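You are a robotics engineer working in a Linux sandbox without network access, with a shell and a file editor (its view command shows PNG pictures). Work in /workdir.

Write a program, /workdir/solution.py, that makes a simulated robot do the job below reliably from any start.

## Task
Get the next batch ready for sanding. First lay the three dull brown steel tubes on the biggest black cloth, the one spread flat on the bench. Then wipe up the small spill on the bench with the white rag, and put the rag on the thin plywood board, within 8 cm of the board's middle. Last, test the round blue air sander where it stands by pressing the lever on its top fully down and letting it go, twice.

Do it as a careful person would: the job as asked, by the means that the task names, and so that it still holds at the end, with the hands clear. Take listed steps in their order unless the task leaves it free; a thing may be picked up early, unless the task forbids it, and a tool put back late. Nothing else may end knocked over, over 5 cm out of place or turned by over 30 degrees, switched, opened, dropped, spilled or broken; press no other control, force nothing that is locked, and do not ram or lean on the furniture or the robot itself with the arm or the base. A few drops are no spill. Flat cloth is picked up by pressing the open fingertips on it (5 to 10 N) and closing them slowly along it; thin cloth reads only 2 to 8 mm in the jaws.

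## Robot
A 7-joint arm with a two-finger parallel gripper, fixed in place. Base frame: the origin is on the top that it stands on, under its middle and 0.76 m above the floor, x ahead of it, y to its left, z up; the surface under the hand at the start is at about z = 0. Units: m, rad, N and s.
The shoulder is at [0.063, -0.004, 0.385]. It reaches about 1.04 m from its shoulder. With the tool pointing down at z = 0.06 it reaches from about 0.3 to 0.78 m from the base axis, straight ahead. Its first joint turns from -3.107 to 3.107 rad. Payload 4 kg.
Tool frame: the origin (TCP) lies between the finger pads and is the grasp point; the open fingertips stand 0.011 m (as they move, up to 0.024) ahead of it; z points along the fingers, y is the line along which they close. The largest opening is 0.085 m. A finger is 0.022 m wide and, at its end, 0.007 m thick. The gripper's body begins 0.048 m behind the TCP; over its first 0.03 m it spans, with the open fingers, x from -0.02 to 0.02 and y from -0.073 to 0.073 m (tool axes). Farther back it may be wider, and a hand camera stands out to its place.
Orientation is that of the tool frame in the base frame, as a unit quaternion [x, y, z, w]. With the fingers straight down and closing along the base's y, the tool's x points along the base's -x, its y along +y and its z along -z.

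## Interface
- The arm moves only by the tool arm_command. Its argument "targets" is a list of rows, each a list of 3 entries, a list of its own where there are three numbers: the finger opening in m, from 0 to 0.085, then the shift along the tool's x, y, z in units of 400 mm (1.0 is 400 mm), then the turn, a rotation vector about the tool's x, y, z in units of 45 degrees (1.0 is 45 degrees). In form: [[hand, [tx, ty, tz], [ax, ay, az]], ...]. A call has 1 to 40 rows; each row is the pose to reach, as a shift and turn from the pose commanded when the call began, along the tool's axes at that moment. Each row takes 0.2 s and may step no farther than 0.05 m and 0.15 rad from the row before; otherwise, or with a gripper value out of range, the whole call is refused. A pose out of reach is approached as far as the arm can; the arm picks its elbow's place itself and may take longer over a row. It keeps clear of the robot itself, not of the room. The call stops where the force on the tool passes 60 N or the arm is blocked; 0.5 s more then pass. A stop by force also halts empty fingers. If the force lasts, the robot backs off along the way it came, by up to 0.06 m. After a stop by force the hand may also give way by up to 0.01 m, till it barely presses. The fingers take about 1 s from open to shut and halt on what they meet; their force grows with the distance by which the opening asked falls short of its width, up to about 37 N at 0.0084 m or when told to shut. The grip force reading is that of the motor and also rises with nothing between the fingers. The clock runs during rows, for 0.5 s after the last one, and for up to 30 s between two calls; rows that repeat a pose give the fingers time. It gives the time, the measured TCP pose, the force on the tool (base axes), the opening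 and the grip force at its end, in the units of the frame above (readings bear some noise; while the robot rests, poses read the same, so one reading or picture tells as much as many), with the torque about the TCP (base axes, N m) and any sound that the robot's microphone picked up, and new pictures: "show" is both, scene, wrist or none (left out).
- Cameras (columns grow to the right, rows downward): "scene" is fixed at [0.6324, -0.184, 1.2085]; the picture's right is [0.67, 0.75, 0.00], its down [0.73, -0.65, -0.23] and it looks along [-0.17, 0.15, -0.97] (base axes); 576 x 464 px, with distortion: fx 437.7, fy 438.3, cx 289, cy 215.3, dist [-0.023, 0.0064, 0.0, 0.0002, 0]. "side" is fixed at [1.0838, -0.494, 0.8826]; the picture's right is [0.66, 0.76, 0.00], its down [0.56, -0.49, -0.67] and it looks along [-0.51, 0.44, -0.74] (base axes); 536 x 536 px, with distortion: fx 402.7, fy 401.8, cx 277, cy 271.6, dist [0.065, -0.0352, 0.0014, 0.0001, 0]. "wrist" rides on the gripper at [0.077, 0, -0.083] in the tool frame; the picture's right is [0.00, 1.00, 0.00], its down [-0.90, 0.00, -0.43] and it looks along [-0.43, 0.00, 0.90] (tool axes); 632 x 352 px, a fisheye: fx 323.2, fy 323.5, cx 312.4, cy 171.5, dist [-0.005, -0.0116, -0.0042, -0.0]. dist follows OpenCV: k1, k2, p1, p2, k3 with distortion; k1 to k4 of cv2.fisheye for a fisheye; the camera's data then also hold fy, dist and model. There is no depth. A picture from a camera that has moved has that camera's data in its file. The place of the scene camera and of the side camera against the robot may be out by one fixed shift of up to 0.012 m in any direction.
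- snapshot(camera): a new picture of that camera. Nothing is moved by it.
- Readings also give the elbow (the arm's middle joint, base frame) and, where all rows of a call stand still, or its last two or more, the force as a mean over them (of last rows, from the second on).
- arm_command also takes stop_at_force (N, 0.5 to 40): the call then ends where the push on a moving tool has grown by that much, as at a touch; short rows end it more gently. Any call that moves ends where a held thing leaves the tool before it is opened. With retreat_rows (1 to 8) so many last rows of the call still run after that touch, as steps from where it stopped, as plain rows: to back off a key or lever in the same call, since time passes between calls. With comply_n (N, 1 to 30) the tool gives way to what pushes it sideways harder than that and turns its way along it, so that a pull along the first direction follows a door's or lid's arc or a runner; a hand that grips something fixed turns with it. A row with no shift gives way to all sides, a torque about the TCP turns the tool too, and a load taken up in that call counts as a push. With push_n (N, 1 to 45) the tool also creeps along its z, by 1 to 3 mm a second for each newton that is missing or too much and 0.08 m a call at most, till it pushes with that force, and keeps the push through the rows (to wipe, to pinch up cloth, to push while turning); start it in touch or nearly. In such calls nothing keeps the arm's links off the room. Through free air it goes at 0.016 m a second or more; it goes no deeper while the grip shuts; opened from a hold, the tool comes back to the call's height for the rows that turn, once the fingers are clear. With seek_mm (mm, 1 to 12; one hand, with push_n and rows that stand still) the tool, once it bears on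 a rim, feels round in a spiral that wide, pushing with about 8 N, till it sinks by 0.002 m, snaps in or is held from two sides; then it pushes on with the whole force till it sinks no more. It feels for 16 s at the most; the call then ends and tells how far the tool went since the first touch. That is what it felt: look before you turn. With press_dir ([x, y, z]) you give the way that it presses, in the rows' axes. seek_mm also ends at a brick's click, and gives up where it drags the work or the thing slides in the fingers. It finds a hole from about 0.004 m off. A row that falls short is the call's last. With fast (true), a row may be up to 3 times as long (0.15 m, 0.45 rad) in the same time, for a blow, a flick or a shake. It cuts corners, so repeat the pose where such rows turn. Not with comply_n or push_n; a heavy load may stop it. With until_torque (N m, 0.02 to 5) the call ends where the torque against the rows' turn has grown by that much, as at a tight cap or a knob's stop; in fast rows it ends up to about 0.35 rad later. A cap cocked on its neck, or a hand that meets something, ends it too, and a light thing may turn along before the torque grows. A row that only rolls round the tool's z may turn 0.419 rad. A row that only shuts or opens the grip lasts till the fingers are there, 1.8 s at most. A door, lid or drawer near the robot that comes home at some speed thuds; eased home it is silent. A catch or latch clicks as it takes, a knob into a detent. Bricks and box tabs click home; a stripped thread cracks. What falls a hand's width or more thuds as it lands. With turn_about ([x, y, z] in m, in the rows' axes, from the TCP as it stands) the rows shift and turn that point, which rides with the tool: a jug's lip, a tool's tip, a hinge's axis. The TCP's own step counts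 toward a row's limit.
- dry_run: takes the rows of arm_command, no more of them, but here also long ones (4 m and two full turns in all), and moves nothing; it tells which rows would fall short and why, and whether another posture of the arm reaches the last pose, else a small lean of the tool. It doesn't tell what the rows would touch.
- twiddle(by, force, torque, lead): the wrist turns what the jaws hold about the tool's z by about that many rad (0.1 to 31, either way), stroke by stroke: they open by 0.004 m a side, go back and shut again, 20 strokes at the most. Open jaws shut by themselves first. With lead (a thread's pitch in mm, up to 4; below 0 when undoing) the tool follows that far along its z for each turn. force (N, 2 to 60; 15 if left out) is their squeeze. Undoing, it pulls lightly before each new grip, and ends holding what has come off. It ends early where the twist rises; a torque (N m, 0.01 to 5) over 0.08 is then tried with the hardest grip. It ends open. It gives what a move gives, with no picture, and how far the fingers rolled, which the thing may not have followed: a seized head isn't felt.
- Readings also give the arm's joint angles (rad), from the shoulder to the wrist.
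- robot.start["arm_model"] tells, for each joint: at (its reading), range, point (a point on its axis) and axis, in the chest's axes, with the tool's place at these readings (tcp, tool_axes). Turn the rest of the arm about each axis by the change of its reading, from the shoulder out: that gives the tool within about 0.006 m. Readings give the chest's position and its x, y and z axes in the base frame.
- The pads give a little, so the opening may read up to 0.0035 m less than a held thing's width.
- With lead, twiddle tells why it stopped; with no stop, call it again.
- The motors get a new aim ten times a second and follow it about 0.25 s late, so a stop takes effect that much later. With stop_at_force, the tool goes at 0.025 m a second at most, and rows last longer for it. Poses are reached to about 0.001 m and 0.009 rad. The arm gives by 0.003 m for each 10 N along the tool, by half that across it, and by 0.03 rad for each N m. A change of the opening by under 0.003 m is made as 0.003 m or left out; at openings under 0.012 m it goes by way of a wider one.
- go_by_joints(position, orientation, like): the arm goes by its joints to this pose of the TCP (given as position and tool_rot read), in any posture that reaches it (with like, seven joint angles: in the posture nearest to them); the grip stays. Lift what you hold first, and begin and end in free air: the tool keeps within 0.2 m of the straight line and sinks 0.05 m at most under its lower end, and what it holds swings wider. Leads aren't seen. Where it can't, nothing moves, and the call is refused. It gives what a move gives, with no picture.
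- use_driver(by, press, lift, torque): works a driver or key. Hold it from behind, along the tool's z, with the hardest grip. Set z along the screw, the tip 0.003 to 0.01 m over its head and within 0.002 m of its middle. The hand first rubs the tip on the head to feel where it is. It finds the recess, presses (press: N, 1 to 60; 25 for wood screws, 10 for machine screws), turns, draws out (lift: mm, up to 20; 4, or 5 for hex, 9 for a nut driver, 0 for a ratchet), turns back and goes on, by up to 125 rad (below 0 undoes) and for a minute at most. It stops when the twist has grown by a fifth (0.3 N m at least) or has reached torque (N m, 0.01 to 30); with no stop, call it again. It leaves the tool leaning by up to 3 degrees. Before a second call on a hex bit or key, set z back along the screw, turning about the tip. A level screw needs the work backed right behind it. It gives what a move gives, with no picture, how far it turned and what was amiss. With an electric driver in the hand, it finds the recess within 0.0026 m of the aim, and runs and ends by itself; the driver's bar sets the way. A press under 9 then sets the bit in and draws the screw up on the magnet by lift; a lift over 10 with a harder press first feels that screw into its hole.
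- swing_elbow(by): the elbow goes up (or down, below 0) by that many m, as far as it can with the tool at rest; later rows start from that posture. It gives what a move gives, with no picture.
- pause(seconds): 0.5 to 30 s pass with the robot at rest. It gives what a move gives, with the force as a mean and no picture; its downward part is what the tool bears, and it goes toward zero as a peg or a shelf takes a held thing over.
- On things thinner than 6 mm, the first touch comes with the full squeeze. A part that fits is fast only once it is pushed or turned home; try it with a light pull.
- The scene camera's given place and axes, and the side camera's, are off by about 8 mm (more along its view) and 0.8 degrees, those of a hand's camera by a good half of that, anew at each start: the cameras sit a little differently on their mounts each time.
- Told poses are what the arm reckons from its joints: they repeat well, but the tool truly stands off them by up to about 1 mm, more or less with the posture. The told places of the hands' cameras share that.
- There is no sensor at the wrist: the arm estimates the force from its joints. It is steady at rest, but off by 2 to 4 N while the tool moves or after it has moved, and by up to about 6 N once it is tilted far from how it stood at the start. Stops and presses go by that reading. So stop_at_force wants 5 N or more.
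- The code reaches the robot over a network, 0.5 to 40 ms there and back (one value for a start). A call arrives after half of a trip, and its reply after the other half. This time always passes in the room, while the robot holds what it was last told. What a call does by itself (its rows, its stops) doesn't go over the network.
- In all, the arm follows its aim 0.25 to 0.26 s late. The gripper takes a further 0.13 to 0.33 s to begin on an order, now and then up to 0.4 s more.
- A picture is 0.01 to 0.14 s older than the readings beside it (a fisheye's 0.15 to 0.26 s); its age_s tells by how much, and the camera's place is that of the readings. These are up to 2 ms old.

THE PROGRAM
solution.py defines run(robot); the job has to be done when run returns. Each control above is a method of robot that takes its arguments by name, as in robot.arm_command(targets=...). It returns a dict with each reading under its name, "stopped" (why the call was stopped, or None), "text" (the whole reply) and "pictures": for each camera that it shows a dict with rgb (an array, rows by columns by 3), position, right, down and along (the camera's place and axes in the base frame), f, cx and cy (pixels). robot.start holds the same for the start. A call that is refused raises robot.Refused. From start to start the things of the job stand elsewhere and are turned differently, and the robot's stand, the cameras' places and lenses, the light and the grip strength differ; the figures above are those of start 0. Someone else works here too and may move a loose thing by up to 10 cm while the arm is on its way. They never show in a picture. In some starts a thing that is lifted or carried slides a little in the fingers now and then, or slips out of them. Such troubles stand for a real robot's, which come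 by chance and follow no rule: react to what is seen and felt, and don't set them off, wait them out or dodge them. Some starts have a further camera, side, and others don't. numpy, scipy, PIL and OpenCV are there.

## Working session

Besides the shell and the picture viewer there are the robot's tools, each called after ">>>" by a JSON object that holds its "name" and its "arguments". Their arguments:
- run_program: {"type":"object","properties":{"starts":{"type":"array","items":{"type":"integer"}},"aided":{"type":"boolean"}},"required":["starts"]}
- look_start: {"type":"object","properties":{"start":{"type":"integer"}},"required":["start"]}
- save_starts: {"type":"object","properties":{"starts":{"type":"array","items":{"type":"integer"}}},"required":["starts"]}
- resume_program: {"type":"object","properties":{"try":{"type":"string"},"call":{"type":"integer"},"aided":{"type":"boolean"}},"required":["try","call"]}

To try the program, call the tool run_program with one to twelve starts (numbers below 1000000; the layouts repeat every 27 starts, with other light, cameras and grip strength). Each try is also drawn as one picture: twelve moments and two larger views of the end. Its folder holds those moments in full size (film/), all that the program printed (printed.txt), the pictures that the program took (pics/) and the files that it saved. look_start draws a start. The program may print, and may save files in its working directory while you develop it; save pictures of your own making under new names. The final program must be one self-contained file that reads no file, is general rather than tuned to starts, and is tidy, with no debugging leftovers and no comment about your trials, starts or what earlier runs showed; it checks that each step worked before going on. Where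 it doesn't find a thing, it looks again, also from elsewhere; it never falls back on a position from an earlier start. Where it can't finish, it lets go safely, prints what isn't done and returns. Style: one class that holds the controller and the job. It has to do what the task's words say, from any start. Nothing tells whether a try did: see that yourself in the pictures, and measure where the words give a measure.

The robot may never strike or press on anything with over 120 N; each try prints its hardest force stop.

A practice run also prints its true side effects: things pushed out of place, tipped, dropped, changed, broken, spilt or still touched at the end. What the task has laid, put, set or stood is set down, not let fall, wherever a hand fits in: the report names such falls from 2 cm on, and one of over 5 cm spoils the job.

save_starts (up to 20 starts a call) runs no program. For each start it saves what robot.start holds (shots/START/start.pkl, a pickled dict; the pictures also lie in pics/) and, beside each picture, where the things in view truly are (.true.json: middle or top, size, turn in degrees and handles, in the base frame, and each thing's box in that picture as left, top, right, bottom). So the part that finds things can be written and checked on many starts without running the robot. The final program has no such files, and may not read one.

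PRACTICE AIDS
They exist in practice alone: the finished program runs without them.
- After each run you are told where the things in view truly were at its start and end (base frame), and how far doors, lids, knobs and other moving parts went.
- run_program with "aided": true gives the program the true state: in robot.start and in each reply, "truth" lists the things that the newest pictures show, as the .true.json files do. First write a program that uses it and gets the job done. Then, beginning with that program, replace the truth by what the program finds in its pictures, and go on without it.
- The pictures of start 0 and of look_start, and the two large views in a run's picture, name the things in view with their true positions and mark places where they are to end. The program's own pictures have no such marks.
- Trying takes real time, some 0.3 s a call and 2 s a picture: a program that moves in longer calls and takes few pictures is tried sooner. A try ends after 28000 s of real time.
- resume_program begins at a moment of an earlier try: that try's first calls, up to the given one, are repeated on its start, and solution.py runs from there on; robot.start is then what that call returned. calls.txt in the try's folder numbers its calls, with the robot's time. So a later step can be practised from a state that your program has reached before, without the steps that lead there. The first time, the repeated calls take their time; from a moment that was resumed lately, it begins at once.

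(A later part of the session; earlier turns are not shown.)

```bash
cd /workdir; mkdir -p dev view; cat > dev/mont.py <<'E'
import sys,cv2,numpy as np
def mont(imgs,cols,out,size=None,labels=None):
    if size is None: size=(max(i.shape[1] for i in imgs),max(i.shape[0] for i in imgs))
    rows=(len(imgs)+cols-1)//cols
    M=np.zeros((rows*size[1],cols*size[0],3),np.uint8)
    for k,i in enumerate(imgs):
        if i.ndim==2: i=cv2.cvtColor(i,cv2.COLOR_GRAY2BGR)
        s=min(size[0]/i.shape[1],size[1]/i.shape[0])
        j=cv2.resize(i,(int(i.shape[1]*s),int(i.shape[0]*s)),interpolation=cv2.INTER_AREA if s<1 else cv2.INTER_CUBIC)
        if labels: cv2.putText(j,str(labels[k]),(4,18),0,0.6,(0,255,255),2)
        r,c=divmod(k,cols)
        M[r*size[1]:r*size[1]+j.shape[0],c*size[0]:c*size[0]+j.shape[1]]=j
    cv2.imwrite(out,M)
if __name__=='__main__':
    out=sys.argv[1];cols=int(sys.argv[2]);fs=sys.argv[3:]
    mont([cv2.imread(f) for f in fs],cols,out,labels=[f.replace('shots/','').replace('/pics/',' ')[-22:-4] for f in fs])
E
python3 dev/mont.py view/a.jpg 3 shots/{0,1,2,3,4,5}/pics/000_scene.png
python3 dev/mont.py view/b.jpg 3 shots/{6,7,8,9,10,11}/pics/000_scene.png
python3 - <<'E'
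import pickle,json,numpy as np
for i in range(40):
    s=pickle.load(open(f'shots/{i}/start.pkl','rb'))
    T={}
    for c in s['pictures']:
        for t in json.load(open(f'shots/{i}/pics/000_{c}.true.json'))['things']:
            T[(t['name'],tuple(t['centre']))]=t
    print(i,list(s['pictures']),s['position'],s['tool_rot'],s['pictures']['scene']['position'],s['pictures']['scene']['rgb'].shape,s['pictures']['wrist']['rgb'].shape, s['chest position'])
    print('    tubes',[(t['centre'],t['yaw']) for t in T.values() if t['name'].startswith('dull')])
    print('    ',[(t['name'][:6],t['centre'],t.get('yaw',t.get('axis',''))) for t in T.values() if 'tube' not in t['name']])
E
```

```text
0 ['scene', 'wrist', 'side'] [0.3838, 0.3219, 0.318] [0.0, 1.0, 0.0, 0.0] [ 0.6324 -0.184   1.2085] (464, 576, 3) (352, 632, 3) [-0.0001, -0.0002, 0.3848]
    tubes [([0.922, 0.215, 0.006], 129.0), ([0.518, -0.081, 0.006], -87.0), ([0.704, -0.077, 0.006], 1.0)]
     [('black ', [0.404, 0.318, 0.001], ''), ('white ', [0.278, 0.115, 0.011], ''), ('plywoo', [0.686, -0.212, 0.005], 85.0), ('sander', [0.18, -0.271, 0.107], [-1.0, 0.0, 0.0])]
1 ['scene', 'wrist', 'side'] [0.5274, -0.1773, 0.3102] [0.002, 1.0, 0.001, 0.0] [ 0.6678 -0.1249  1.1499] (464, 576, 3) (352, 632, 3) [0.0, 0.0, 0.3847]
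    tubes [([0.905, 0.129, 0.006], -92.0), ([0.717, 0.011, 0.006], 3.0), ([0.687, -0.07, 0.006], 0.0)]
     [('black ', [0.504, 0.317, 0.001], ''), ('white ', [0.378, 0.115, 0.011], ''), ('plywoo', [0.801, -0.212, 0.005], 96.0), ('sander', [0.28, -0.271, 0.107], [-1.0, 0.0, 0.0]), ('sandin', [0.45, -0.24, 0.015], -10.0), ('air sa', [0.28, -0.284, 0.058], -90.0), ('sander', [0.28, -0.26, 0.008], [0.0, 0.0, 1.0]), ('used P', [0.28, -0.26, 0.0], -90.0), ('blow g', [0.4, -0.446, 0.011], -90.0), ('blow g', [0.37, -0.466, 0.011], [0.0, 0.0, 1.0])]
2 ['scene', 'wrist', 'side'] [0.5157, 0.1411, 0.3131] [0.001, 1.0, 0.0, 0.0] [ 0.5396 -0.2576  1.164 ] (464, 576, 3) (352, 632, 3) [-0.0, -0.0001, 0.3848]
    tubes [([0.186, 0.319, 0.006], -12.0), ([0.404, 0.002, 0.006], -47.0), ([0.412, 0.04, 0.006], 135.0)]
     [('black ', [0.267, -0.363, 0.001], ''), ('white ', [0.5, -0.309, 0.011], ''), ('plywoo', [0.482, 0.154, 0.005], -142.0), ('sander', [0.842, -0.105, 0.107], [0.71, -0.71, 0.0]), ('sandin', [0.7, -0.007, 0.015], 125.0), ('pressu', [0.84, 0.395, 0.218], [0.71, 0.71, 0.0])]
3 ['scene', 'wrist', 'side'] [0.4909, -0.233, 0.3222] [0.0, 1.0, 0.0, 0.0] [0.4274 0.0797 1.525 ] (464, 576, 3) (352, 632, 3) [-0.0, 0.0002, 0.3847]
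    tubes [([0.869, 0.167, 0.006], -70.0), ([0.599, -0.029, 0.006], 5.0), ([0.592, -0.078, 0.006], 180.0)]
     [('black ', [0.404, 0.318, 0.001], ''), ('white ', [0.278, 0.115, 0.011], ''), ('plywoo', [0.55, -0.25, 0.005], 0.0), ('sander', [0.18, -0.271, 0.107], [-1.0, 0.0, 0.0]), ('sandin', [0.35, -0.24, 0.015], -10.0), ('pressu', [0.536, -0.623, 0.218], [0.0, -1.0, 0.0]), ('air sa', [0.18, -0.284, 0.058], -90.0), ('blow g', [0.3, -0.446, 0.011], -90.0), ('black ', [0.428, -0.534, 0.011], ''), ('sander', [0.18, -0.26, 0.008], [0.0, 0.0, 1.0]), ('blow g', [0.27, -0.466, 0.011], [0.0, 0.0, 1.0]), ('used P', [0.18, -0.26, 0.0], -90.0)]
4 ['scene', 'wrist', 'side'] [0.4239, -0.3398, 0.3082] [0.0, 1.0, 0.0, 0.0] [0.8819 0.0237 1.178 ] (464, 576, 3) (352, 632, 3) [0.0001, 0.0001, 0.3848]
    tubes [([0.918, 0.068, 0.006], 10.0), ([0.53, -0.02, 0.006], 0.0), ([0.648, -0.072, 0.006], -174.0)]
     [('black ', [0.404, 0.318, 0.001], ''), ('white ', [0.278, 0.115, 0.011], ''), ('plywoo', [0.688, -0.214, 0.005], 84.0), ('sander', [0.18, -0.271, 0.107], [-1.0, 0.0, 0.0]), ('pressu', [0.536, -0.623, 0.218], [0.0, -1.0, 0.0]), ('sandin', [0.35, -0.24, 0.015], -10.0), ('red ai', [0.506, -0.67, 0.309], [1.0, 0.0, 0.0]), ('blow g', [0.3, -0.446, 0.011], -90.0), ('black ', [0.428, -0.534, 0.011], ''), ('blow g', [0.27, -0.466, 0.011], [0.0, 0.0, 1.0]), ('air sa', [0.18, -0.284, 0.058], -90.0), ('sander', [0.18, -0.26, 0.008], [0.0, 0.0, 1.0]), ('used P', [0.18, -0.26, 0.0], -90.0)]
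5 ['scene', 'wrist', 'side'] [0.3475, 0.2347, 0.3239] [0.0, 1.0, 0.0, 0.0] [ 0.6883 -0.1425  1.1559] (464, 576, 3) (352, 632, 3) [0.0001, -0.0001, 0.3849]
    tubes [([0.881, 0.163, 0.006], -150.0), ([0.63, 0.03, 0.006], 0.0), ([0.687, -0.02, 0.006], 0.0)]
     [('black ', [0.504, 0.367, 0.001], ''), ('white ', [0.378, 0.165, 0.011], ''), ('plywoo', [0.65, -0.2, 0.005], 0.0), ('sander', [0.28, -0.221, 0.107], [-1.0, 0.0, 0.0])]
6 ['scene', 'wrist', 'side'] [0.5309, -0.0571, 0.2523] [0.0, 1.0, 0.0, 0.001] [0.6381 0.1758 1.1501] (464, 576, 3) (352, 632, 3) [0.0, 0.0001, 0.3848]
    tubes [([0.852, 0.192, 0.006], 93.0), ([0.53, -0.02, 0.006], 0.0), ([0.774, -0.097, 0.006], 2.0)]
     [('black ', [0.404, 0.318, 0.001], ''), ('white ', [0.278, 0.115, 0.011], ''), ('plywoo', [0.55, -0.25, 0.005], 0.0), ('sander', [0.18, -0.271, 0.107], [-1.0, 0.0, 0.0]), ('sandin', [0.35, -0.24, 0.015], -10.0)]
7 ['scene', 'wrist', 'side'] [0.5361, 0.0879, 0.2659] [0.002, 1.0, 0.0, -0.001] [ 0.4055 -0.3783  1.1468] (464, 576, 3) (352, 632, 3) [-0.0001, -0.0001, 0.3848]
    tubes [([0.879, 0.223, 0.006], 50.0), ([0.53, -0.02, 0.006], 0.0), ([0.777, -0.091, 0.006], -93.0)]
     [('black ', [0.404, 0.318, 0.001], ''), ('white ', [0.278, 0.115, 0.011], ''), ('plywoo', [0.599, -0.185, 0.005], -92.0), ('sander', [0.18, -0.271, 0.107], [-1.0, 0.0, 0.0])]
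8 ['scene', 'wrist', 'side'] [0.5043, -0.2023, 0.3468] [0.0, 1.0, 0.0, 0.0] [0.8595 0.1268 1.1616] (464, 576, 3) (352, 632, 3) [0.0, -0.0001, 0.3849]
    tubes [([0.99, 0.06, 0.006], -56.0), ([0.58, -0.02, 0.006], 0.0), ([0.637, -0.07, 0.006], 0.0)]
     [('black ', [0.454, 0.318, 0.001], ''), ('white ', [0.328, 0.115, 0.011], ''), ('plywoo', [0.6, -0.25, 0.005], 0.0), ('sander', [0.23, -0.271, 0.107], [-1.0, 0.0, 0.0]), ('sandin', [0.4, -0.24, 0.015], -10.0), ('air sa', [0.23, -0.284, 0.058], -90.0), ('sander', [0.23, -0.26, 0.008], [0.0, 0.0, 1.0]), ('used P', [0.23, -0.26, 0.0], -90.0), ('pressu', [0.586, -0.623, 0.218], [0.0, -1.0, 0.0])]
9 ['scene', 'wrist', 'side'] [0.5179, -0.0381, 0.3332] [0.0, 1.0, 0.0, 0.0] [ 0.5412 -0.2979  1.1674] (464, 576, 3) (352, 632, 3) [0.0001, 0.0001, 0.3847]
    tubes [([0.948, 0.198, 0.006], -77.0), ([0.53, -0.02, 0.006], 0.0), ([0.587, -0.07, 0.006], 0.0)]
     [('black ', [0.404, 0.318, 0.001], ''), ('white ', [0.278, 0.115, 0.011], ''), ('plywoo', [0.55, -0.25, 0.005], 0.0), ('sander', [0.18, -0.271, 0.107], [-1.0, 0.0, 0.0]), ('sandin', [0.35, -0.24, 0.015], -10.0)]
10 ['scene', 'wrist', 'side'] [0.5197, -0.0986, 0.2887] [0.0, 1.0, 0.0, 0.0] [0.5665 0.4035 1.1478] (464, 576, 3) (352, 632, 3) [0.0001, 0.0, 0.3847]
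    tubes [([0.975, 0.156, 0.006], 36.0), ([0.367, -0.006, 0.006], -179.0), ([0.632, -0.081, 0.006], -11.0)]
     [('black ', [0.454, 0.318, 0.001], ''), ('white ', [0.328, 0.115, 0.011], ''), ('plywoo', [0.6, -0.25, 0.005], 0.0), ('sander', [0.23, -0.271, 0.107], [-1.0, 0.0, 0.0]), ('sandin', [0.4, -0.24, 0.015], -10.0), ('air sa', [0.23, -0.284, 0.058], -90.0), ('sander', [0.23, -0.26, 0.008], [0.0, 0.0, 1.0]), ('used P', [0.23, -0.26, 0.0], -90.0)]
11 ['scene', 'wrist', 'side'] [0.5768, -0.1248, 0.2423] [0.0, 1.0, 0.0, 0.0] [ 0.3513 -0.5553  1.4402] (464, 576, 3) (352, 632, 3) [-0.0001, 0.0, 0.3848]
    tubes [([0.883, 0.162, 0.006], -127.0), ([0.479, 0.004, 0.006], -3.0), ([0.587, -0.07, 0.006], 0.0)]
     [('black ', [0.404, 0.318, 0.001], ''), ('white ', [0.278, 0.115, 0.011], ''), ('plywoo', [0.55, -0.25, 0.005], 0.0), ('sander', [0.18, -0.271, 0.107], [-1.0, 0.0, 0.0]), ('sandin', [0.35, -0.24, 0.015], -10.0)]
12 ['scene', 'wrist', 'side'] [0.5414, -0.0459, 0.2885] [0.0, 1.0, 0.0, -0.001] [ 0.0961 -0.1355  1.1787] (464, 576, 3) (352, 632, 3) [-0.0001, 0.0, 0.3848]
    tubes [([0.219, 0.312, 0.006], 63.0), ([0.417, -0.035, 0.006], 135.0), ([0.412, 0.04, 0.006], 135.0)]
     [('black ', [0.267, -0.363, 0.001], ''), ('white ', [0.5, -0.309, 0.011], ''), ('plywoo', [0.566, 0.141, 0.005], 135.0), ('sander', [0.842, -0.105, 0.107], [0.71, -0.71, 0.0]), ('sandin', [0.7, -0.007, 0.015], 125.0), ('air sa', [0.851, -0.096, 0.058], 45.0), ('sander', [0.834, -0.113, 0.008], [0.0, 0.0, 1.0]), ('used P', [0.834, -0.113, 0.0], 45.0)]
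13 ['scene', 'wrist', 'side'] [0.4402, -0.3193, 0.2429] [0.0, 1.0, -0.001, 0.001] [0.7005 0.2202 1.2332] (464, 576, 3) (352, 632, 3) [-0.0, 0.0, 0.3846]
    tubes [([1.003, 0.132, 0.006], 156.0), ([0.58, -0.02, 0.006], 0.0), ([0.691, -0.099, 0.006], 179.0)]
     [('black ', [0.454, 0.318, 0.001], ''), ('white ', [0.328, 0.115, 0.011], ''), ('plywoo', [0.628, -0.216, 0.005], -96.0), ('sander', [0.23, -0.271, 0.107], [-1.0, 0.0, 0.0]), ('sandin', [0.4, -0.24, 0.015], -10.0), ('air sa', [0.23, -0.284, 0.058], -90.0), ('blow g', [0.35, -0.446, 0.011], -90.0), ('blow g', [0.32, -0.466, 0.011], [0.0, 0.0, 1.0]), ('black ', [0.478, -0.534, 0.011], ''), ('sander', [0.23, -0.26, 0.008], [0.0, 0.0, 1.0]), ('used P', [0.23, -0.26, 0.0], -90.0), ('pressu', [0.586, -0.623, 0.218], [0.0, -1.0, 0.0]), ('red ai', [0.556, -0.67, 0.309], [1.0, 0.0, 0.0])]
14 ['scene', 'wrist', 'side'] [0.3472, -0.2854, 0.3182] [0.0, 1.0, -0.001, 0.0] [0.4444 0.1752 1.157 ] (464, 576, 3) (352, 632, 3) [-0.0, -0.0001, 0.3849]
    tubes [([0.837, 0.09, 0.006], 114.0), ([0.53, -0.02, 0.006], 0.0), ([0.72, -0.078, 0.006], -90.0)]
     [('black ', [0.404, 0.318, 0.001], ''), ('white ', [0.278, 0.115, 0.011], ''), ('plywoo', [0.528, -0.228, 0.005], 180.0), ('sander', [0.18, -0.271, 0.107], [-1.0, 0.0, 0.0]), ('sandin', [0.35, -0.24, 0.015], -10.0), ('air sa', [0.18, -0.284, 0.058], -90.0), ('sander', [0.18, -0.26, 0.008], [0.0, 0.0, 1.0]), ('used P', [0.18, -0.26, 0.0], -90.0), ('blow g', [0.3, -0.446, 0.011], -90.0), ('blow g', [0.27, -0.466, 0.011], [0.0, 0.0, 1.0]), ('pressu', [0.536, -0.623, 0.218], [0.0, -1.0, 0.0]), ('black ', [0.428, -0.534, 0.011], ''), ('red ai', [0.506, -0.67, 0.309], [1.0, 0.0, 0.0])]
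15 ['scene', 'wrist', 'side'] [0.5563, -0.0128, 0.2612] [-0.001, 1.0, 0.0, 0.002] [0.4461 0.215  1.1762] (464, 576, 3) (352, 632, 3) [-0.0, 0.0, 0.3848]
    tubes [([0.865, 0.157, 0.006], -136.0), ([0.53, -0.02, 0.006], 0.0), ([0.672, -0.098, 0.006], -178.0)]
     [('black ', [0.404, 0.318, 0.001], ''), ('white ', [0.278, 0.115, 0.011], ''), ('plywoo', [0.55, -0.25, 0.005], 0.0), ('sander', [0.18, -0.271, 0.107], [-1.0, 0.0, 0.0]), ('sandin', [0.35, -0.24, 0.015], -10.0)]
16 ['scene', 'wrist', 'side'] [0.3234, -0.2775, 0.2826] [-0.002, 1.0, 0.001, -0.002] [0.8338 0.0581 1.132 ] (464, 576, 3) (352, 632, 3) [0.0, -0.0001, 0.3849]
    tubes [([0.891, 0.195, 0.007], 134.0), ([0.63, -0.02, 0.006], 0.0), ([0.687, -0.07, 0.006], 0.0)]
     [('black ', [0.504, 0.317, 0.001], ''), ('white ', [0.378, 0.115, 0.011], ''), ('plywoo', [0.701, -0.206, 0.005], 97.0), ('sander', [0.28, -0.271, 0.107], [-1.0, 0.0, 0.0]), ('air sa', [0.28, -0.284, 0.058], -90.0), ('sander', [0.28, -0.26, 0.008], [0.0, 0.0, 1.0]), ('used P', [0.28, -0.26, 0.0], -90.0), ('sandin', [0.45, -0.24, 0.015], -10.0), ('blow g', [0.37, -0.466, 0.011], [0.0, 0.0, 1.0]), ('blow g', [0.4, -0.446, 0.011], -90.0), ('black ', [0.528, -0.534, 0.011], '')]
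17 ['scene', 'wrist', 'side'] [0.5388, 0.0701, 0.238] [0.0, 1.0, 0.0, 0.0] [ 0.343  -0.22    1.5158] (464, 576, 3) (352, 632, 3) [-0.0001, 0.0001, 0.3849]
    tubes [([0.877, 0.284, 0.007], -6.0), ([0.63, 0.03, 0.006], 0.0), ([0.687, -0.02, 0.006], 0.0)]
     [('black ', [0.504, 0.367, 0.001], ''), ('white ', [0.378, 0.165, 0.011], ''), ('plywoo', [0.802, -0.151, 0.005], -102.0), ('sander', [0.28, -0.221, 0.107], [-1.0, 0.0, 0.0]), ('sandin', [0.45, -0.19, 0.015], -10.0), ('air sa', [0.28, -0.234, 0.058], -90.0), ('sander', [0.28, -0.21, 0.008], [0.0, 0.0, 1.0]), ('used P', [0.28, -0.21, 0.0], -90.0)]
18 ['scene', 'wrist', 'side'] [0.3838, 0.171, 0.2467] [0.0, 1.0, 0.0, 0.0] [0.6507 0.0231 1.1791] (464, 576, 3) (352, 632, 3) [-0.0, -0.0001, 0.3846]
    tubes [([0.868, 0.257, 0.007], 135.0), ([0.63, 0.03, 0.006], 0.0), ([0.687, -0.02, 0.006], 0.0)]
     [('black ', [0.504, 0.368, 0.001], ''), ('white ', [0.378, 0.165, 0.011], ''), ('plywoo', [0.817, -0.138, 0.005], 90.0), ('sander', [0.28, -0.221, 0.107], [-1.0, 0.0, 0.0]), ('sandin', [0.45, -0.19, 0.015], -10.0), ('air sa', [0.28, -0.234, 0.058], -90.0)]
19 ['scene', 'wrist', 'side'] [0.4287, -0.3, 0.2383] [0.0, 1.0, 0.0, 0.0] [0.3231 0.3123 1.1494] (464, 576, 3) (352, 632, 3) [-0.0001, -0.0001, 0.3849]
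    tubes [([0.168, 0.254, 0.006], 15.0), ([0.417, -0.035, 0.006], 135.0), ([0.412, 0.04, 0.006], 135.0)]
     [('black ', [0.267, -0.363, 0.001], ''), ('white ', [0.5, -0.309, 0.011], ''), ('plywoo', [0.566, 0.141, 0.005], 135.0), ('sander', [0.842, -0.105, 0.107], [0.71, -0.71, 0.0])]
20 ['scene', 'wrist', 'side'] [0.5369, 0.0608, 0.2694] [0.001, 1.0, 0.0, 0.0] [0.3875 0.5081 1.1033] (464, 576, 3) (352, 632, 3) [0.0002, -0.0, 0.3847]
    tubes [([0.585, 0.651, 0.007], -97.0), ([0.601, 0.219, 0.006], 45.0), ([0.693, 0.238, 0.006], -139.0)]
     [('black ', [0.273, 0.369, 0.001], ''), ('white ', [0.327, 0.137, 0.011], ''), ('plywoo', [0.778, 0.071, 0.005], 45.0), ('sander', [0.531, -0.206, 0.107], [-0.71, -0.71, 0.0]), ('sandin', [0.629, -0.063, 0.015], 35.0), ('air sa', [0.54, -0.215, 0.058], -45.0), ('sander', [0.523, -0.198, 0.008], [0.0, 0.0, 1.0]), ('used P', [0.523, -0.198, 0.0], -45.0)]
21 ['scene', 'wrist', 'side'] [0.4128, -0.2839, 0.2484] [0.0, 1.0, -0.001, 0.001] [ 0.3681 -0.1295  1.2183] (464, 576, 3) (352, 632, 3) [-0.0, -0.0, 0.3848]
    tubes [([0.161, 0.263, 0.006], -7.0), ([0.417, -0.035, 0.006], 135.0), ([0.427, 0.021, 0.006], -44.0)]
     [('black ', [0.267, -0.363, 0.001], ''), ('white ', [0.5, -0.309, 0.011], ''), ('plywoo', [0.526, 0.102, 0.005], 45.0), ('sander', [0.842, -0.105, 0.107], [0.71, -0.71, 0.0])]
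22 ['scene', 'wrist', 'side'] [0.4625, -0.2689, 0.3475] [0.0, 1.0, 0.0, 0.0] [0.4225 0.1176 1.1886] (464, 576, 3) (352, 632, 3) [-0.0001, 0.0, 0.3849]
    tubes [([0.161, 0.262, 0.006], 153.0), ([0.417, -0.035, 0.006], 135.0), ([0.412, 0.04, 0.006], 135.0)]
     [('black ', [0.267, -0.363, 0.001], ''), ('white ', [0.5, -0.309, 0.011], ''), ('plywoo', [0.566, 0.141, 0.005], 135.0), ('sander', [0.842, -0.105, 0.107], [0.71, -0.71, 0.0])]
23 ['scene', 'wrist', 'side'] [0.5137, 0.1766, 0.2907] [0.0, 1.0, 0.0, 0.0] [ 0.3857 -0.4742  1.4734] (464, 576, 3) (352, 632, 3) [-0.0001, -0.0, 0.3848]
    tubes [([0.906, 0.261, 0.006], 93.0), ([0.53, -0.02, 0.006], 0.0), ([0.587, -0.07, 0.006], 0.0)]
     [('black ', [0.404, 0.318, 0.001], ''), ('white ', [0.278, 0.115, 0.011], ''), ('plywoo', [0.556, -0.213, 0.005], -1.0), ('sander', [0.18, -0.271, 0.107], [-1.0, 0.0, 0.0])]
24 ['scene', 'wrist', 'side'] [0.3682, -0.3999, 0.3114] [0.0, 1.0, 0.0, 0.0] [0.8557 0.1286 1.1379] (464, 576, 3) (352, 632, 3) [-0.0001, -0.0, 0.3847]
    tubes [([0.91, 0.097, 0.006], 143.0), ([0.53, -0.02, 0.006], 0.0), ([0.587, -0.07, 0.006], 0.0)]
     [('black ', [0.404, 0.318, 0.001], ''), ('white ', [0.278, 0.115, 0.011], ''), ('plywoo', [0.55, -0.25, 0.005], 0.0), ('sander', [0.18, -0.271, 0.107], [-1.0, 0.0, 0.0]), ('pressu', [0.536, -0.623, 0.218], [0.0, -1.0, 0.0]), ('red ai', [0.506, -0.67, 0.309], [1.0, 0.0, 0.0]), ('blow g', [0.3, -0.446, 0.011], -90.0), ('blow g', [0.27, -0.466, 0.011], [0.0, 0.0, 1.0]), ('black ', [0.428, -0.534, 0.011], ''), ('sandin', [0.35, -0.24, 0.015], -10.0), ('air sa', [0.18, -0.284, 0.058], -90.0), ('sander', [0.18, -0.26, 0.008], [0.0, 0.0, 1.0]), ('used P', [0.18, -0.26, 0.0], -90.0)]
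25 ['scene', 'wrist', 'side'] [0.5424, -0.036, 0.2393] [0.0, 1.0, 0.0, 0.0] [ 0.2607 -0.1993  1.1922] (464, 576, 3) (352, 632, 3) [0.0002, 0.0, 0.3847]
    tubes [([0.898, 0.155, 0.006], -15.0), ([0.53, -0.02, 0.006], 0.0), ([0.551, -0.107, 0.006], 0.0)]
     [('black ', [0.404, 0.318, 0.001], ''), ('white ', [0.278, 0.115, 0.011], ''), ('plywoo', [0.55, -0.25, 0.005], 0.0), ('sander', [0.18, -0.271, 0.107], [-1.0, 0.0, 0.0]), ('sandin', [0.35, -0.24, 0.015], -10.0)]
26 ['scene', 'wrist', 'side'] [0.4502, 0.0898, 0.347] [0.0, 1.0, 0.0, -0.001] [ 0.6836 -0.263   1.1416] (464, 576, 3) (352, 632, 3) [0.0, -0.0001, 0.3847]
    tubes [([0.861, 0.276, 0.006], -66.0), ([0.617, -0.007, 0.006], 2.0), ([0.587, -0.07, 0.006], 0.0)]
     [('black ', [0.404, 0.318, 0.001], ''), ('white ', [0.278, 0.115, 0.011], ''), ('plywoo', [0.599, -0.212, 0.005], -91.0), ('sander', [0.18, -0.271, 0.107], [-1.0, 0.0, 0.0])]
27 ['scene', 'wrist', 'side'] [0.5355, -0.1567, 0.3254] [0.001, 1.0, -0.001, 0.001] [ 0.7347 -0.0223  1.2073] (464, 576, 3) (352, 632, 3) [-0.0001, -0.0001, 0.3849]
    tubes [([0.922, 0.215, 0.006], 129.0), ([0.518, -0.081, 0.006], -87.0), ([0.704, -0.077, 0.006], 1.0)]
     [('black ', [0.404, 0.318, 0.001], ''), ('white ', [0.278, 0.115, 0.011], ''), ('plywoo', [0.686, -0.212, 0.005], 85.0), ('sander', [0.18, -0.271, 0.107], [-1.0, 0.0, 0.0]), ('sandin', [0.35, -0.24, 0.015], -10.0)]
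28 ['scene', 'wrist', 'side'] [0.3924, 0.3762, 0.2883] [0.0, 1.0, 0.0, 0.0] [ 0.4526 -0.1033  1.1836] (464, 576, 3) (352, 632, 3) [-0.0001, -0.0, 0.3848]
    tubes [([0.905, 0.129, 0.006], -92.0), ([0.717, 0.011, 0.006], 3.0), ([0.687, -0.07, 0.006], 0.0)]
     [('black ', [0.504, 0.317, 0.001], ''), ('white ', [0.378, 0.115, 0.011], ''), ('plywoo', [0.801, -0.212, 0.005], 96.0), ('sander', [0.28, -0.271, 0.107], [-1.0, 0.0, 0.0])]
29 ['scene', 'wrist', 'side'] [0.537, 0.0834, 0.3374] [0.0, 1.0, 0.0, 0.001] [0.3442 0.3396 1.1638] (464, 576, 3) (352, 632, 3) [0.0, -0.0, 0.3847]
    tubes [([0.186, 0.319, 0.006], -12.0), ([0.404, 0.002, 0.006], -47.0), ([0.412, 0.04, 0.006], 135.0)]
     [('black ', [0.267, -0.363, 0.001], ''), ('white ', [0.5, -0.309, 0.011], ''), ('plywoo', [0.482, 0.154, 0.005], -142.0), ('sander', [0.842, -0.105, 0.107], [0.71, -0.71, 0.0]), ('sandin', [0.7, -0.007, 0.015], 125.0)]
30 ['scene', 'wrist', 'side'] [0.5179, 0.2452, 0.2592] [0.0, 1.0, 0.0, 0.001] [ 0.5461 -0.1477  1.1633] (464, 576, 3) (352, 632, 3) [0.0001, -0.0001, 0.385]
    tubes [([0.869, 0.167, 0.006], -71.0), ([0.599, -0.029, 0.006], 5.0), ([0.592, -0.078, 0.006], 180.0)]
     [('black ', [0.404, 0.318, 0.001], ''), ('white ', [0.278, 0.115, 0.011], ''), ('plywoo', [0.55, -0.25, 0.005], 0.0), ('sander', [0.18, -0.271, 0.107], [-1.0, 0.0, 0.0])]
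31 ['scene', 'wrist', 'side'] [0.3297, 0.2914, 0.3405] [0.0, 1.0, 0.0, 0.0] [ 0.5084 -0.3111  1.2056] (464, 576, 3) (352, 632, 3) [-0.0001, -0.0003, 0.3848]
    tubes [([0.918, 0.068, 0.006], 10.0), ([0.53, -0.02, 0.006], 0.0), ([0.648, -0.072, 0.006], -174.0)]
     [('black ', [0.404, 0.318, 0.001], ''), ('white ', [0.278, 0.115, 0.011], ''), ('plywoo', [0.688, -0.214, 0.005], 84.0), ('sander', [0.18, -0.271, 0.107], [-1.0, 0.0, 0.0])]
32 ['scene', 'wrist', 'side'] [0.4174, -0.2934, 0.3083] [0.0, 1.0, 0.0, 0.0] [ 0.5878 -0.0397  1.1797] (464, 576, 3) (352, 632, 3) [0.0, 0.0001, 0.3846]
    tubes [([0.881, 0.163, 0.006], -150.0), ([0.63, 0.03, 0.006], 0.0), ([0.687, -0.02, 0.006], 0.0)]
     [('black ', [0.504, 0.367, 0.001], ''), ('white ', [0.378, 0.165, 0.011], ''), ('plywoo', [0.65, -0.2, 0.005], 0.0), ('sander', [0.28, -0.221, 0.107], [-1.0, 0.0, 0.0]), ('air sa', [0.28, -0.234, 0.058], -90.0), ('sandin', [0.45, -0.19, 0.015], -10.0), ('blow g', [0.37, -0.416, 0.011], [0.0, 0.0, 1.0]), ('blow g', [0.4, -0.396, 0.011], -90.0), ('sander', [0.28, -0.21, 0.008], [0.0, 0.0, 1.0]), ('used P', [0.28, -0.21, 0.0], -90.0), ('black ', [0.528, -0.484, 0.011], ''), ('red ai', [0.606, -0.62, 0.309], [1.0, 0.0, 0.0])]
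33 ['scene', 'wrist', 'side'] [0.4186, -0.3462, 0.2846] [0.0, 1.0, 0.0, -0.001] [0.7135 0.1691 1.1321] (464, 576, 3) (352, 632, 3) [-0.0, 0.0, 0.3847]
    tubes [([0.852, 0.192, 0.006], 93.0), ([0.53, -0.02, 0.006], 0.0), ([0.774, -0.097, 0.006], 2.0)]
     [('black ', [0.404, 0.318, 0.001], ''), ('white ', [0.278, 0.115, 0.011], ''), ('plywoo', [0.55, -0.25, 0.005], 0.0), ('sander', [0.18, -0.271, 0.107], [-1.0, 0.0, 0.0]), ('sandin', [0.35, -0.24, 0.015], -10.0), ('pressu', [0.536, -0.623, 0.218], [0.0, -1.0, 0.0]), ('blow g', [0.3, -0.446, 0.011], -90.0), ('black ', [0.428, -0.534, 0.011], ''), ('blow g', [0.27, -0.466, 0.011], [0.0, 0.0, 1.0]), ('red ai', [0.506, -0.67, 0.309], [1.0, 0.0, 0.0]), ('air sa', [0.18, -0.284, 0.058], -90.0), ('sander', [0.18, -0.26, 0.008], [0.0, 0.0, 1.0]), ('used P', [0.18, -0.26, 0.0], -90.0)]
34 ['scene', 'wrist', 'side'] [0.5159, -0.0005, 0.2712] [0.001, 1.0, 0.0, 0.001] [0.5565 0.479  1.5086] (464, 576, 3) (352, 632, 3) [0.0001, -0.0001, 0.3848]
    tubes [([0.879, 0.223, 0.006], 50.0), ([0.53, -0.02, 0.006], 0.0), ([0.777, -0.091, 0.006], -93.0)]
     [('black ', [0.404, 0.318, 0.001], ''), ('white ', [0.278, 0.115, 0.011], ''), ('plywoo', [0.599, -0.185, 0.005], -92.0), ('sander', [0.18, -0.271, 0.107], [-1.0, 0.0, 0.0]), ('sandin', [0.35, -0.24, 0.015], -10.0)]
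35 ['scene', 'wrist', 'side'] [0.5007, 0.207, 0.3335] [0.001, 1.0, 0.0, -0.001] [ 0.3762 -0.1715  1.201 ] (464, 576, 3) (352, 632, 3) [0.0, 0.0001, 0.385]
    tubes [([0.99, 0.06, 0.006], -56.0), ([0.58, -0.02, 0.006], 0.0), ([0.637, -0.07, 0.006], 0.0)]
     [('black ', [0.454, 0.318, 0.001], ''), ('white ', [0.328, 0.115, 0.011], ''), ('plywoo', [0.6, -0.25, 0.005], 0.0), ('sander', [0.23, -0.271, 0.107], [-1.0, 0.0, 0.0])]
36 ['scene', 'wrist', 'side'] [0.5027, -0.205, 0.3213] [0.001, 1.0, 0.0, 0.0] [0.5475 0.2433 1.1802] (464, 576, 3) (352, 632, 3) [0.0, 0.0001, 0.385]
    tubes [([0.948, 0.198, 0.006], -77.0), ([0.53, -0.02, 0.006], 0.0), ([0.587, -0.07, 0.006], 0.0)]
     [('black ', [0.404, 0.318, 0.001], ''), ('white ', [0.278, 0.115, 0.011], ''), ('plywoo', [0.55, -0.25, 0.005], 0.0), ('sander', [0.18, -0.271, 0.107], [-1.0, 0.0, 0.0]), ('sandin', [0.35, -0.24, 0.015], -10.0), ('air sa', [0.18, -0.284, 0.058], -90.0), ('pressu', [0.536, -0.623, 0.218], [0.0, -1.0, 0.0])]
37 ['scene', 'wrist', 'side'] [0.4042, 0.1664, 0.2483] [0.0, 1.0, 0.0, 0.0] [ 7.5530e-01 -2.0000e-04  1.2148e+00] (464, 576, 3) (352, 632, 3) [-0.0001, 0.0, 0.3847]
    tubes [([0.975, 0.156, 0.006], 36.0), ([0.367, -0.006, 0.006], -179.0), ([0.632, -0.081, 0.006], -11.0)]
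     [('black ', [0.454, 0.318, 0.001], ''), ('white ', [0.328, 0.115, 0.011], ''), ('plywoo', [0.6, -0.25, 0.005], 0.0), ('sander', [0.23, -0.271, 0.107], [-1.0, 0.0, 0.0])]
38 ['scene', 'wrist', 'side'] [0.5293, -0.1229, 0.3472] [0.001, 1.0, 0.0, 0.0] [0.8086 0.085  1.5032] (464, 576, 3) (352, 632, 3) [-0.0001, -0.0002, 0.3848]
    tubes [([0.883, 0.162, 0.006], -127.0), ([0.479, 0.004, 0.006], -3.0), ([0.587, -0.07, 0.006], 0.0)]
     [('black ', [0.404, 0.318, 0.001], ''), ('white ', [0.278, 0.115, 0.011], ''), ('plywoo', [0.55, -0.25, 0.005], 0.0), ('sander', [0.18, -0.271, 0.107], [-1.0, 0.0, 0.0]), ('sandin', [0.35, -0.24, 0.015], -10.0)]
39 ['scene', 'wrist', 'side'] [0.5286, 0.1259, 0.2803] [-0.003, 1.0, -0.001, 0.0] [ 0.3854 -0.0889  1.5472] (464, 576, 3) (352, 632, 3) [-0.0002, -0.0001, 0.3848]
    tubes [([0.219, 0.312, 0.006], 63.0), ([0.417, -0.035, 0.006], 135.0), ([0.412, 0.04, 0.006], 135.0)]
     [('black ', [0.267, -0.363, 0.001], ''), ('white ', [0.5, -0.309, 0.011], ''), ('plywoo', [0.566, 0.141, 0.005], 135.0), ('sander', [0.842, -0.105, 0.107], [0.71, -0.71, 0.0]), ('sandin', [0.7, -0.007, 0.015], 125.0), ('pressu', [0.84, 0.395, 0.218], [0.71, 0.71, 0.0]), ('black ', [0.852, 0.256, 0.011], '')]
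```

View /workdir/view/a.jpg

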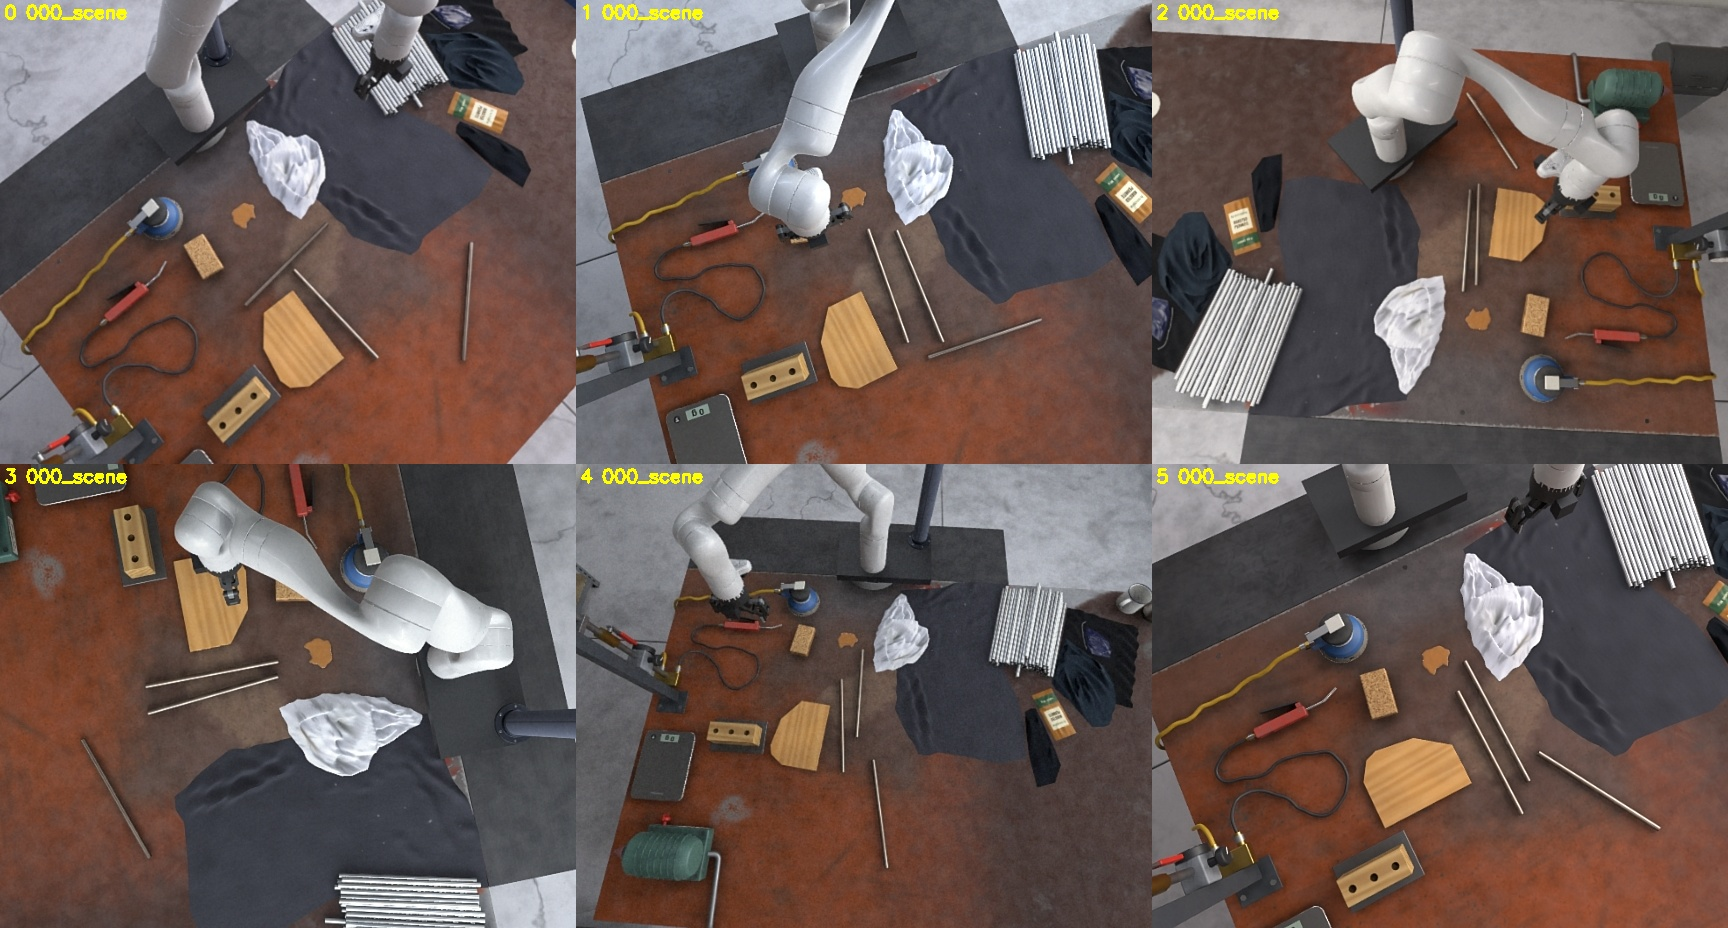

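```bash
cd /workdir; python3 dev/mont.py view/a.jpg 3 shots/{0,2,8,12,20,13}/pics/000_side.png;python3 dev/mont.py view/c.jpg 3 shots/{0,1,2,3,4,8,12,14,16,19,20,22}/pics/000_wrist.png; python3 dev/mont.py view/b.jpg 3 shots/{8,10,11,12,13,20}/pics/000_scene.png; python3 -c "
import json
for t in json.load(open('shots/4/pics/000_wrist.true.json'))['things']: print(t)
for t in json.load(open('shots/4/pics/000_scene.true.json'))['things']: print(t)
"
```

```text
{'name': 'dull steel tube', 'centre': [0.918, 0.068, 0.006], 'size': [0.32, 0.013, 0.013], 'yaw': 10.0, 'tilt': 0, 'foot_top_z': [0.0, 0.013], 'box': [504, 272, 512, 283]}
{'name': 'black work cloth', 'centre': [0.404, 0.318, 0.001], 'corners': [[0.733, 0.19, 0.001], [0.725, 0.548, 0.001], [0.051, 0.54, 0.001], [0.105, 0.115, 0.001]], 'top_z': 0.013, 'own_corners': [[0.051, 0.54, 0.001], [0.105, 0.115, 0.001], [0.733, 0.19, 0.001], [0.725, 0.548, 0.001]], 'lies_open': 1.0, 'box': [488, -124, 663, 258]}
{'name': 'dull steel tube', 'centre': [0.53, -0.02, 0.006], 'size': [0.32, 0.013, 0.013], 'yaw': 0.0, 'tilt': 0, 'foot_top_z': [0.0, 0.013], 'box': [489, 54, 549, 252]}
{'name': 'dull steel tube', 'centre': [0.648, -0.072, 0.006], 'size': [0.32, 0.013, 0.013], 'yaw': -174.0, 'tilt': 0, 'foot_top_z': [0.0, 0.013], 'box': [473, 139, 496, 244]}
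{'name': 'white rag', 'centre': [0.278, 0.115, 0.011], 'corners': [[0.452, 0.034, 0.001], [0.388, 0.187, 0.003], [0.127, 0.128, 0.002], [0.145, 0.095, 0.001]], 'top_z': 0.025, 'own_corners': [[0.121, 0.116, 0.002], [0.2, 0.057, 0.001], [0.452, 0.034, 0.001], [0.335, 0.219, 0.001]], 'lies_open': 0.9, 'box': [490, -111, 650, 134]}
{'name': 'plywood offcut', 'centre': [0.688, -0.214, 0.005], 'size': [0.167, 0.222, 0.009], 'yaw': 84.0, 'tilt': 0, 'foot_top_z': [0.0, 0.009], 'box': [337, 194, 462, 308]}
{'name': 'sander lever', 'centre': [0.18, -0.271, 0.107], 'moves': 'turns', 'axis': [-1.0, 0.0, 0.0], 'pivot': [0.18, -0.322, 0.097], 'now': -11.0, 'shut_open': [-11.0, 1.0], 'box': [324, -157, 436, -115]}
{'name': 'pressure knob', 'centre': [0.536, -0.623, 0.218], 'handles': [[0.536, -0.618, 0.218]], 'moves': 'turns', 'axis': [0.0, -1.0, 0.0], 'pivot': [0.536, -0.646, 0.218], 'now': 210.0, 'shut_open': [0.0, 270.0], 'box': [22, 240, 61, 284]}
{'name': 'sanding block', 'centre': [0.35, -0.24, 0.015], 'size': [0.11, 0.062, 0.03], 'yaw': -10.0, 'tilt': 0, 'foot_top_z': [0.0, 0.03], 'box': [359, -24, 447, 83]}
{'name': 'red air valve', 'centre': [0.506, -0.67, 0.309], 'handles': [[0.506, -0.67, 0.295]], 'moves': 'turns', 'axis': [1.0, 0.0, 0.0], 'pivot': [0.52, -0.67, 0.365], 'now': 0.0, 'shut_open': [90.0, 0.0], 'box': [-36, 247, -2, 300]}
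{'name': 'blow gun', 'centre': [0.3, -0.446, 0.011], 'size': [0.245, 0.038, 0.022], 'yaw': -90.0, 'tilt': 0, 'foot_top_z': [0.0, 0.022], 'box': [131, -31, 328, 19]}
{'name': 'black air hose', 'centre': [0.428, -0.534, 0.011], 'corners': [[0.541, -0.44, 0.004], [0.424, -0.399, 0.004], [0.312, -0.628, 0.005], [0.496, -0.642, 0.066]], 'top_z': 0.066, 'box': [72, -13, 283, 182]}
{'name': 'blow gun trigger', 'centre': [0.27, -0.466, 0.011], 'moves': 'turns', 'axis': [0.0, 0.0, 1.0], 'pivot': [0.283, -0.422, 0.0], 'now': -0.0, 'shut_open': [0.0, 15.0], 'box': [165, -46, 246, -17]}
{'name': 'air sander', 'centre': [0.18, -0.284, 0.058], 'size': [0.159, 0.111, 0.084], 'yaw': -90.0, 'tilt': 0, 'foot_top_z': [0.016, 0.1], 'box': [292, -159, 455, -54]}
{'name': 'sander pad', 'centre': [0.18, -0.26, 0.008], 'moves': 'turns', 'axis': [0.0, 0.0, 1.0], 'pivot': [0.18, -0.26, 0.001], 'now': -0.0, 'shut_open': [0.0, 360.0], 'box': [327, -111, 443, -48]}
{'name': 'used P240 sanding disc', 'centre': [0.18, -0.26, 0.0], 'size': [0.125, 0.125, 0.001], 'yaw': -90.0, 'tilt': 180, 'foot_top_z': [0.0, 0.001], 'box': [327, -108, 440, -48]}
{'name': 'dull steel tube', 'centre': [0.918, 0.068, 0.006], 'size': [0.32, 0.013, 0.013], 'yaw': 10.0, 'tilt': 0, 'foot_top_z': [0.0, 0.013], 'box': [295, 296, 313, 404]}
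{'name': 'black work cloth', 'centre': [0.404, 0.318, 0.001], 'corners': [[0.733, 0.19, 0.001], [0.725, 0.548, 0.001], [0.051, 0.54, 0.001], [0.105, 0.115, 0.001]], 'top_z': 0.013, 'own_corners': [[0.051, 0.54, 0.001], [0.105, 0.115, 0.001], [0.733, 0.19, 0.001], [0.725, 0.548, 0.001]], 'lies_open': 1.0, 'box': [319, 118, 451, 299]}
{'name': 'dull steel tube', 'centre': [0.53, -0.02, 0.006], 'size': [0.32, 0.013, 0.013], 'yaw': 0.0, 'tilt': 0, 'foot_top_z': [0.0, 0.013], 'box': [278, 185, 288, 274]}
{'name': 'dull steel tube', 'centre': [0.648, -0.072, 0.006], 'size': [0.32, 0.013, 0.013], 'yaw': -174.0, 'tilt': 0, 'foot_top_z': [0.0, 0.013], 'box': [263, 214, 269, 309]}
{'name': 'white rag', 'centre': [0.278, 0.115, 0.011], 'corners': [[0.452, 0.034, 0.001], [0.388, 0.187, 0.003], [0.127, 0.128, 0.002], [0.145, 0.095, 0.001]], 'top_z': 0.025, 'own_corners': [[0.121, 0.116, 0.002], [0.2, 0.057, 0.001], [0.452, 0.034, 0.001], [0.335, 0.219, 0.001]], 'lies_open': 0.9, 'box': [297, 129, 353, 208]}
{'name': 'plywood offcut', 'centre': [0.688, -0.214, 0.005], 'size': [0.167, 0.222, 0.009], 'yaw': 84.0, 'tilt': 0, 'foot_top_z': [0.0, 0.009], 'box': [194, 237, 254, 307]}
{'name': 'sander lever', 'centre': [0.18, -0.271, 0.107], 'moves': 'turns', 'axis': [-1.0, 0.0, 0.0], 'pivot': [0.18, -0.322, 0.097], 'now': -11.0, 'shut_open': [-11.0, 1.0], 'box': [204, 117, 229, 126]}
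{'name': 'pressure knob', 'centre': [0.536, -0.623, 0.218], 'handles': [[0.536, -0.618, 0.218]], 'moves': 'turns', 'axis': [0.0, -1.0, 0.0], 'pivot': [0.536, -0.646, 0.218], 'now': 210.0, 'shut_open': [0.0, 270.0], 'box': [71, 191, 87, 202]}
{'name': 'sanding block', 'centre': [0.35, -0.24, 0.015], 'size': [0.11, 0.062, 0.03], 'yaw': -10.0, 'tilt': 0, 'foot_top_z': [0.0, 0.03], 'box': [214, 160, 239, 193]}
{'name': 'red air valve', 'centre': [0.506, -0.67, 0.309], 'handles': [[0.506, -0.67, 0.295]], 'moves': 'turns', 'axis': [1.0, 0.0, 0.0], 'pivot': [0.52, -0.67, 0.365], 'now': 0.0, 'shut_open': [90.0, 0.0], 'box': [30, 161, 61, 181]}
{'name': 'blow gun', 'centre': [0.3, -0.446, 0.011], 'size': [0.245, 0.038, 0.022], 'yaw': -90.0, 'tilt': 0, 'foot_top_z': [0.0, 0.022], 'box': [142, 157, 207, 168]}
{'name': 'black air hose', 'centre': [0.428, -0.534, 0.011], 'corners': [[0.541, -0.44, 0.004], [0.424, -0.399, 0.004], [0.312, -0.628, 0.005], [0.496, -0.642, 0.066]], 'top_z': 0.066, 'box': [102, 160, 184, 226]}
{'name': 'blow gun trigger', 'centre': [0.27, -0.466, 0.011], 'moves': 'turns', 'axis': [0.0, 0.0, 1.0], 'pivot': [0.283, -0.422, 0.0], 'now': -0.0, 'shut_open': [0.0, 15.0], 'box': [164, 152, 181, 158]}
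{'name': 'air sander', 'centre': [0.18, -0.284, 0.058], 'size': [0.159, 0.111, 0.084], 'yaw': -90.0, 'tilt': 0, 'foot_top_z': [0.016, 0.1], 'box': [198, 116, 241, 148]}
{'name': 'sander pad', 'centre': [0.18, -0.26, 0.008], 'moves': 'turns', 'axis': [0.0, 0.0, 1.0], 'pivot': [0.18, -0.26, 0.001], 'now': -0.0, 'shut_open': [0.0, 360.0], 'box': [211, 128, 243, 152]}
{'name': 'used P240 sanding disc', 'centre': [0.18, -0.26, 0.0], 'size': [0.125, 0.125, 0.001], 'yaw': -90.0, 'tilt': 180, 'foot_top_z': [0.0, 0.001]}
```

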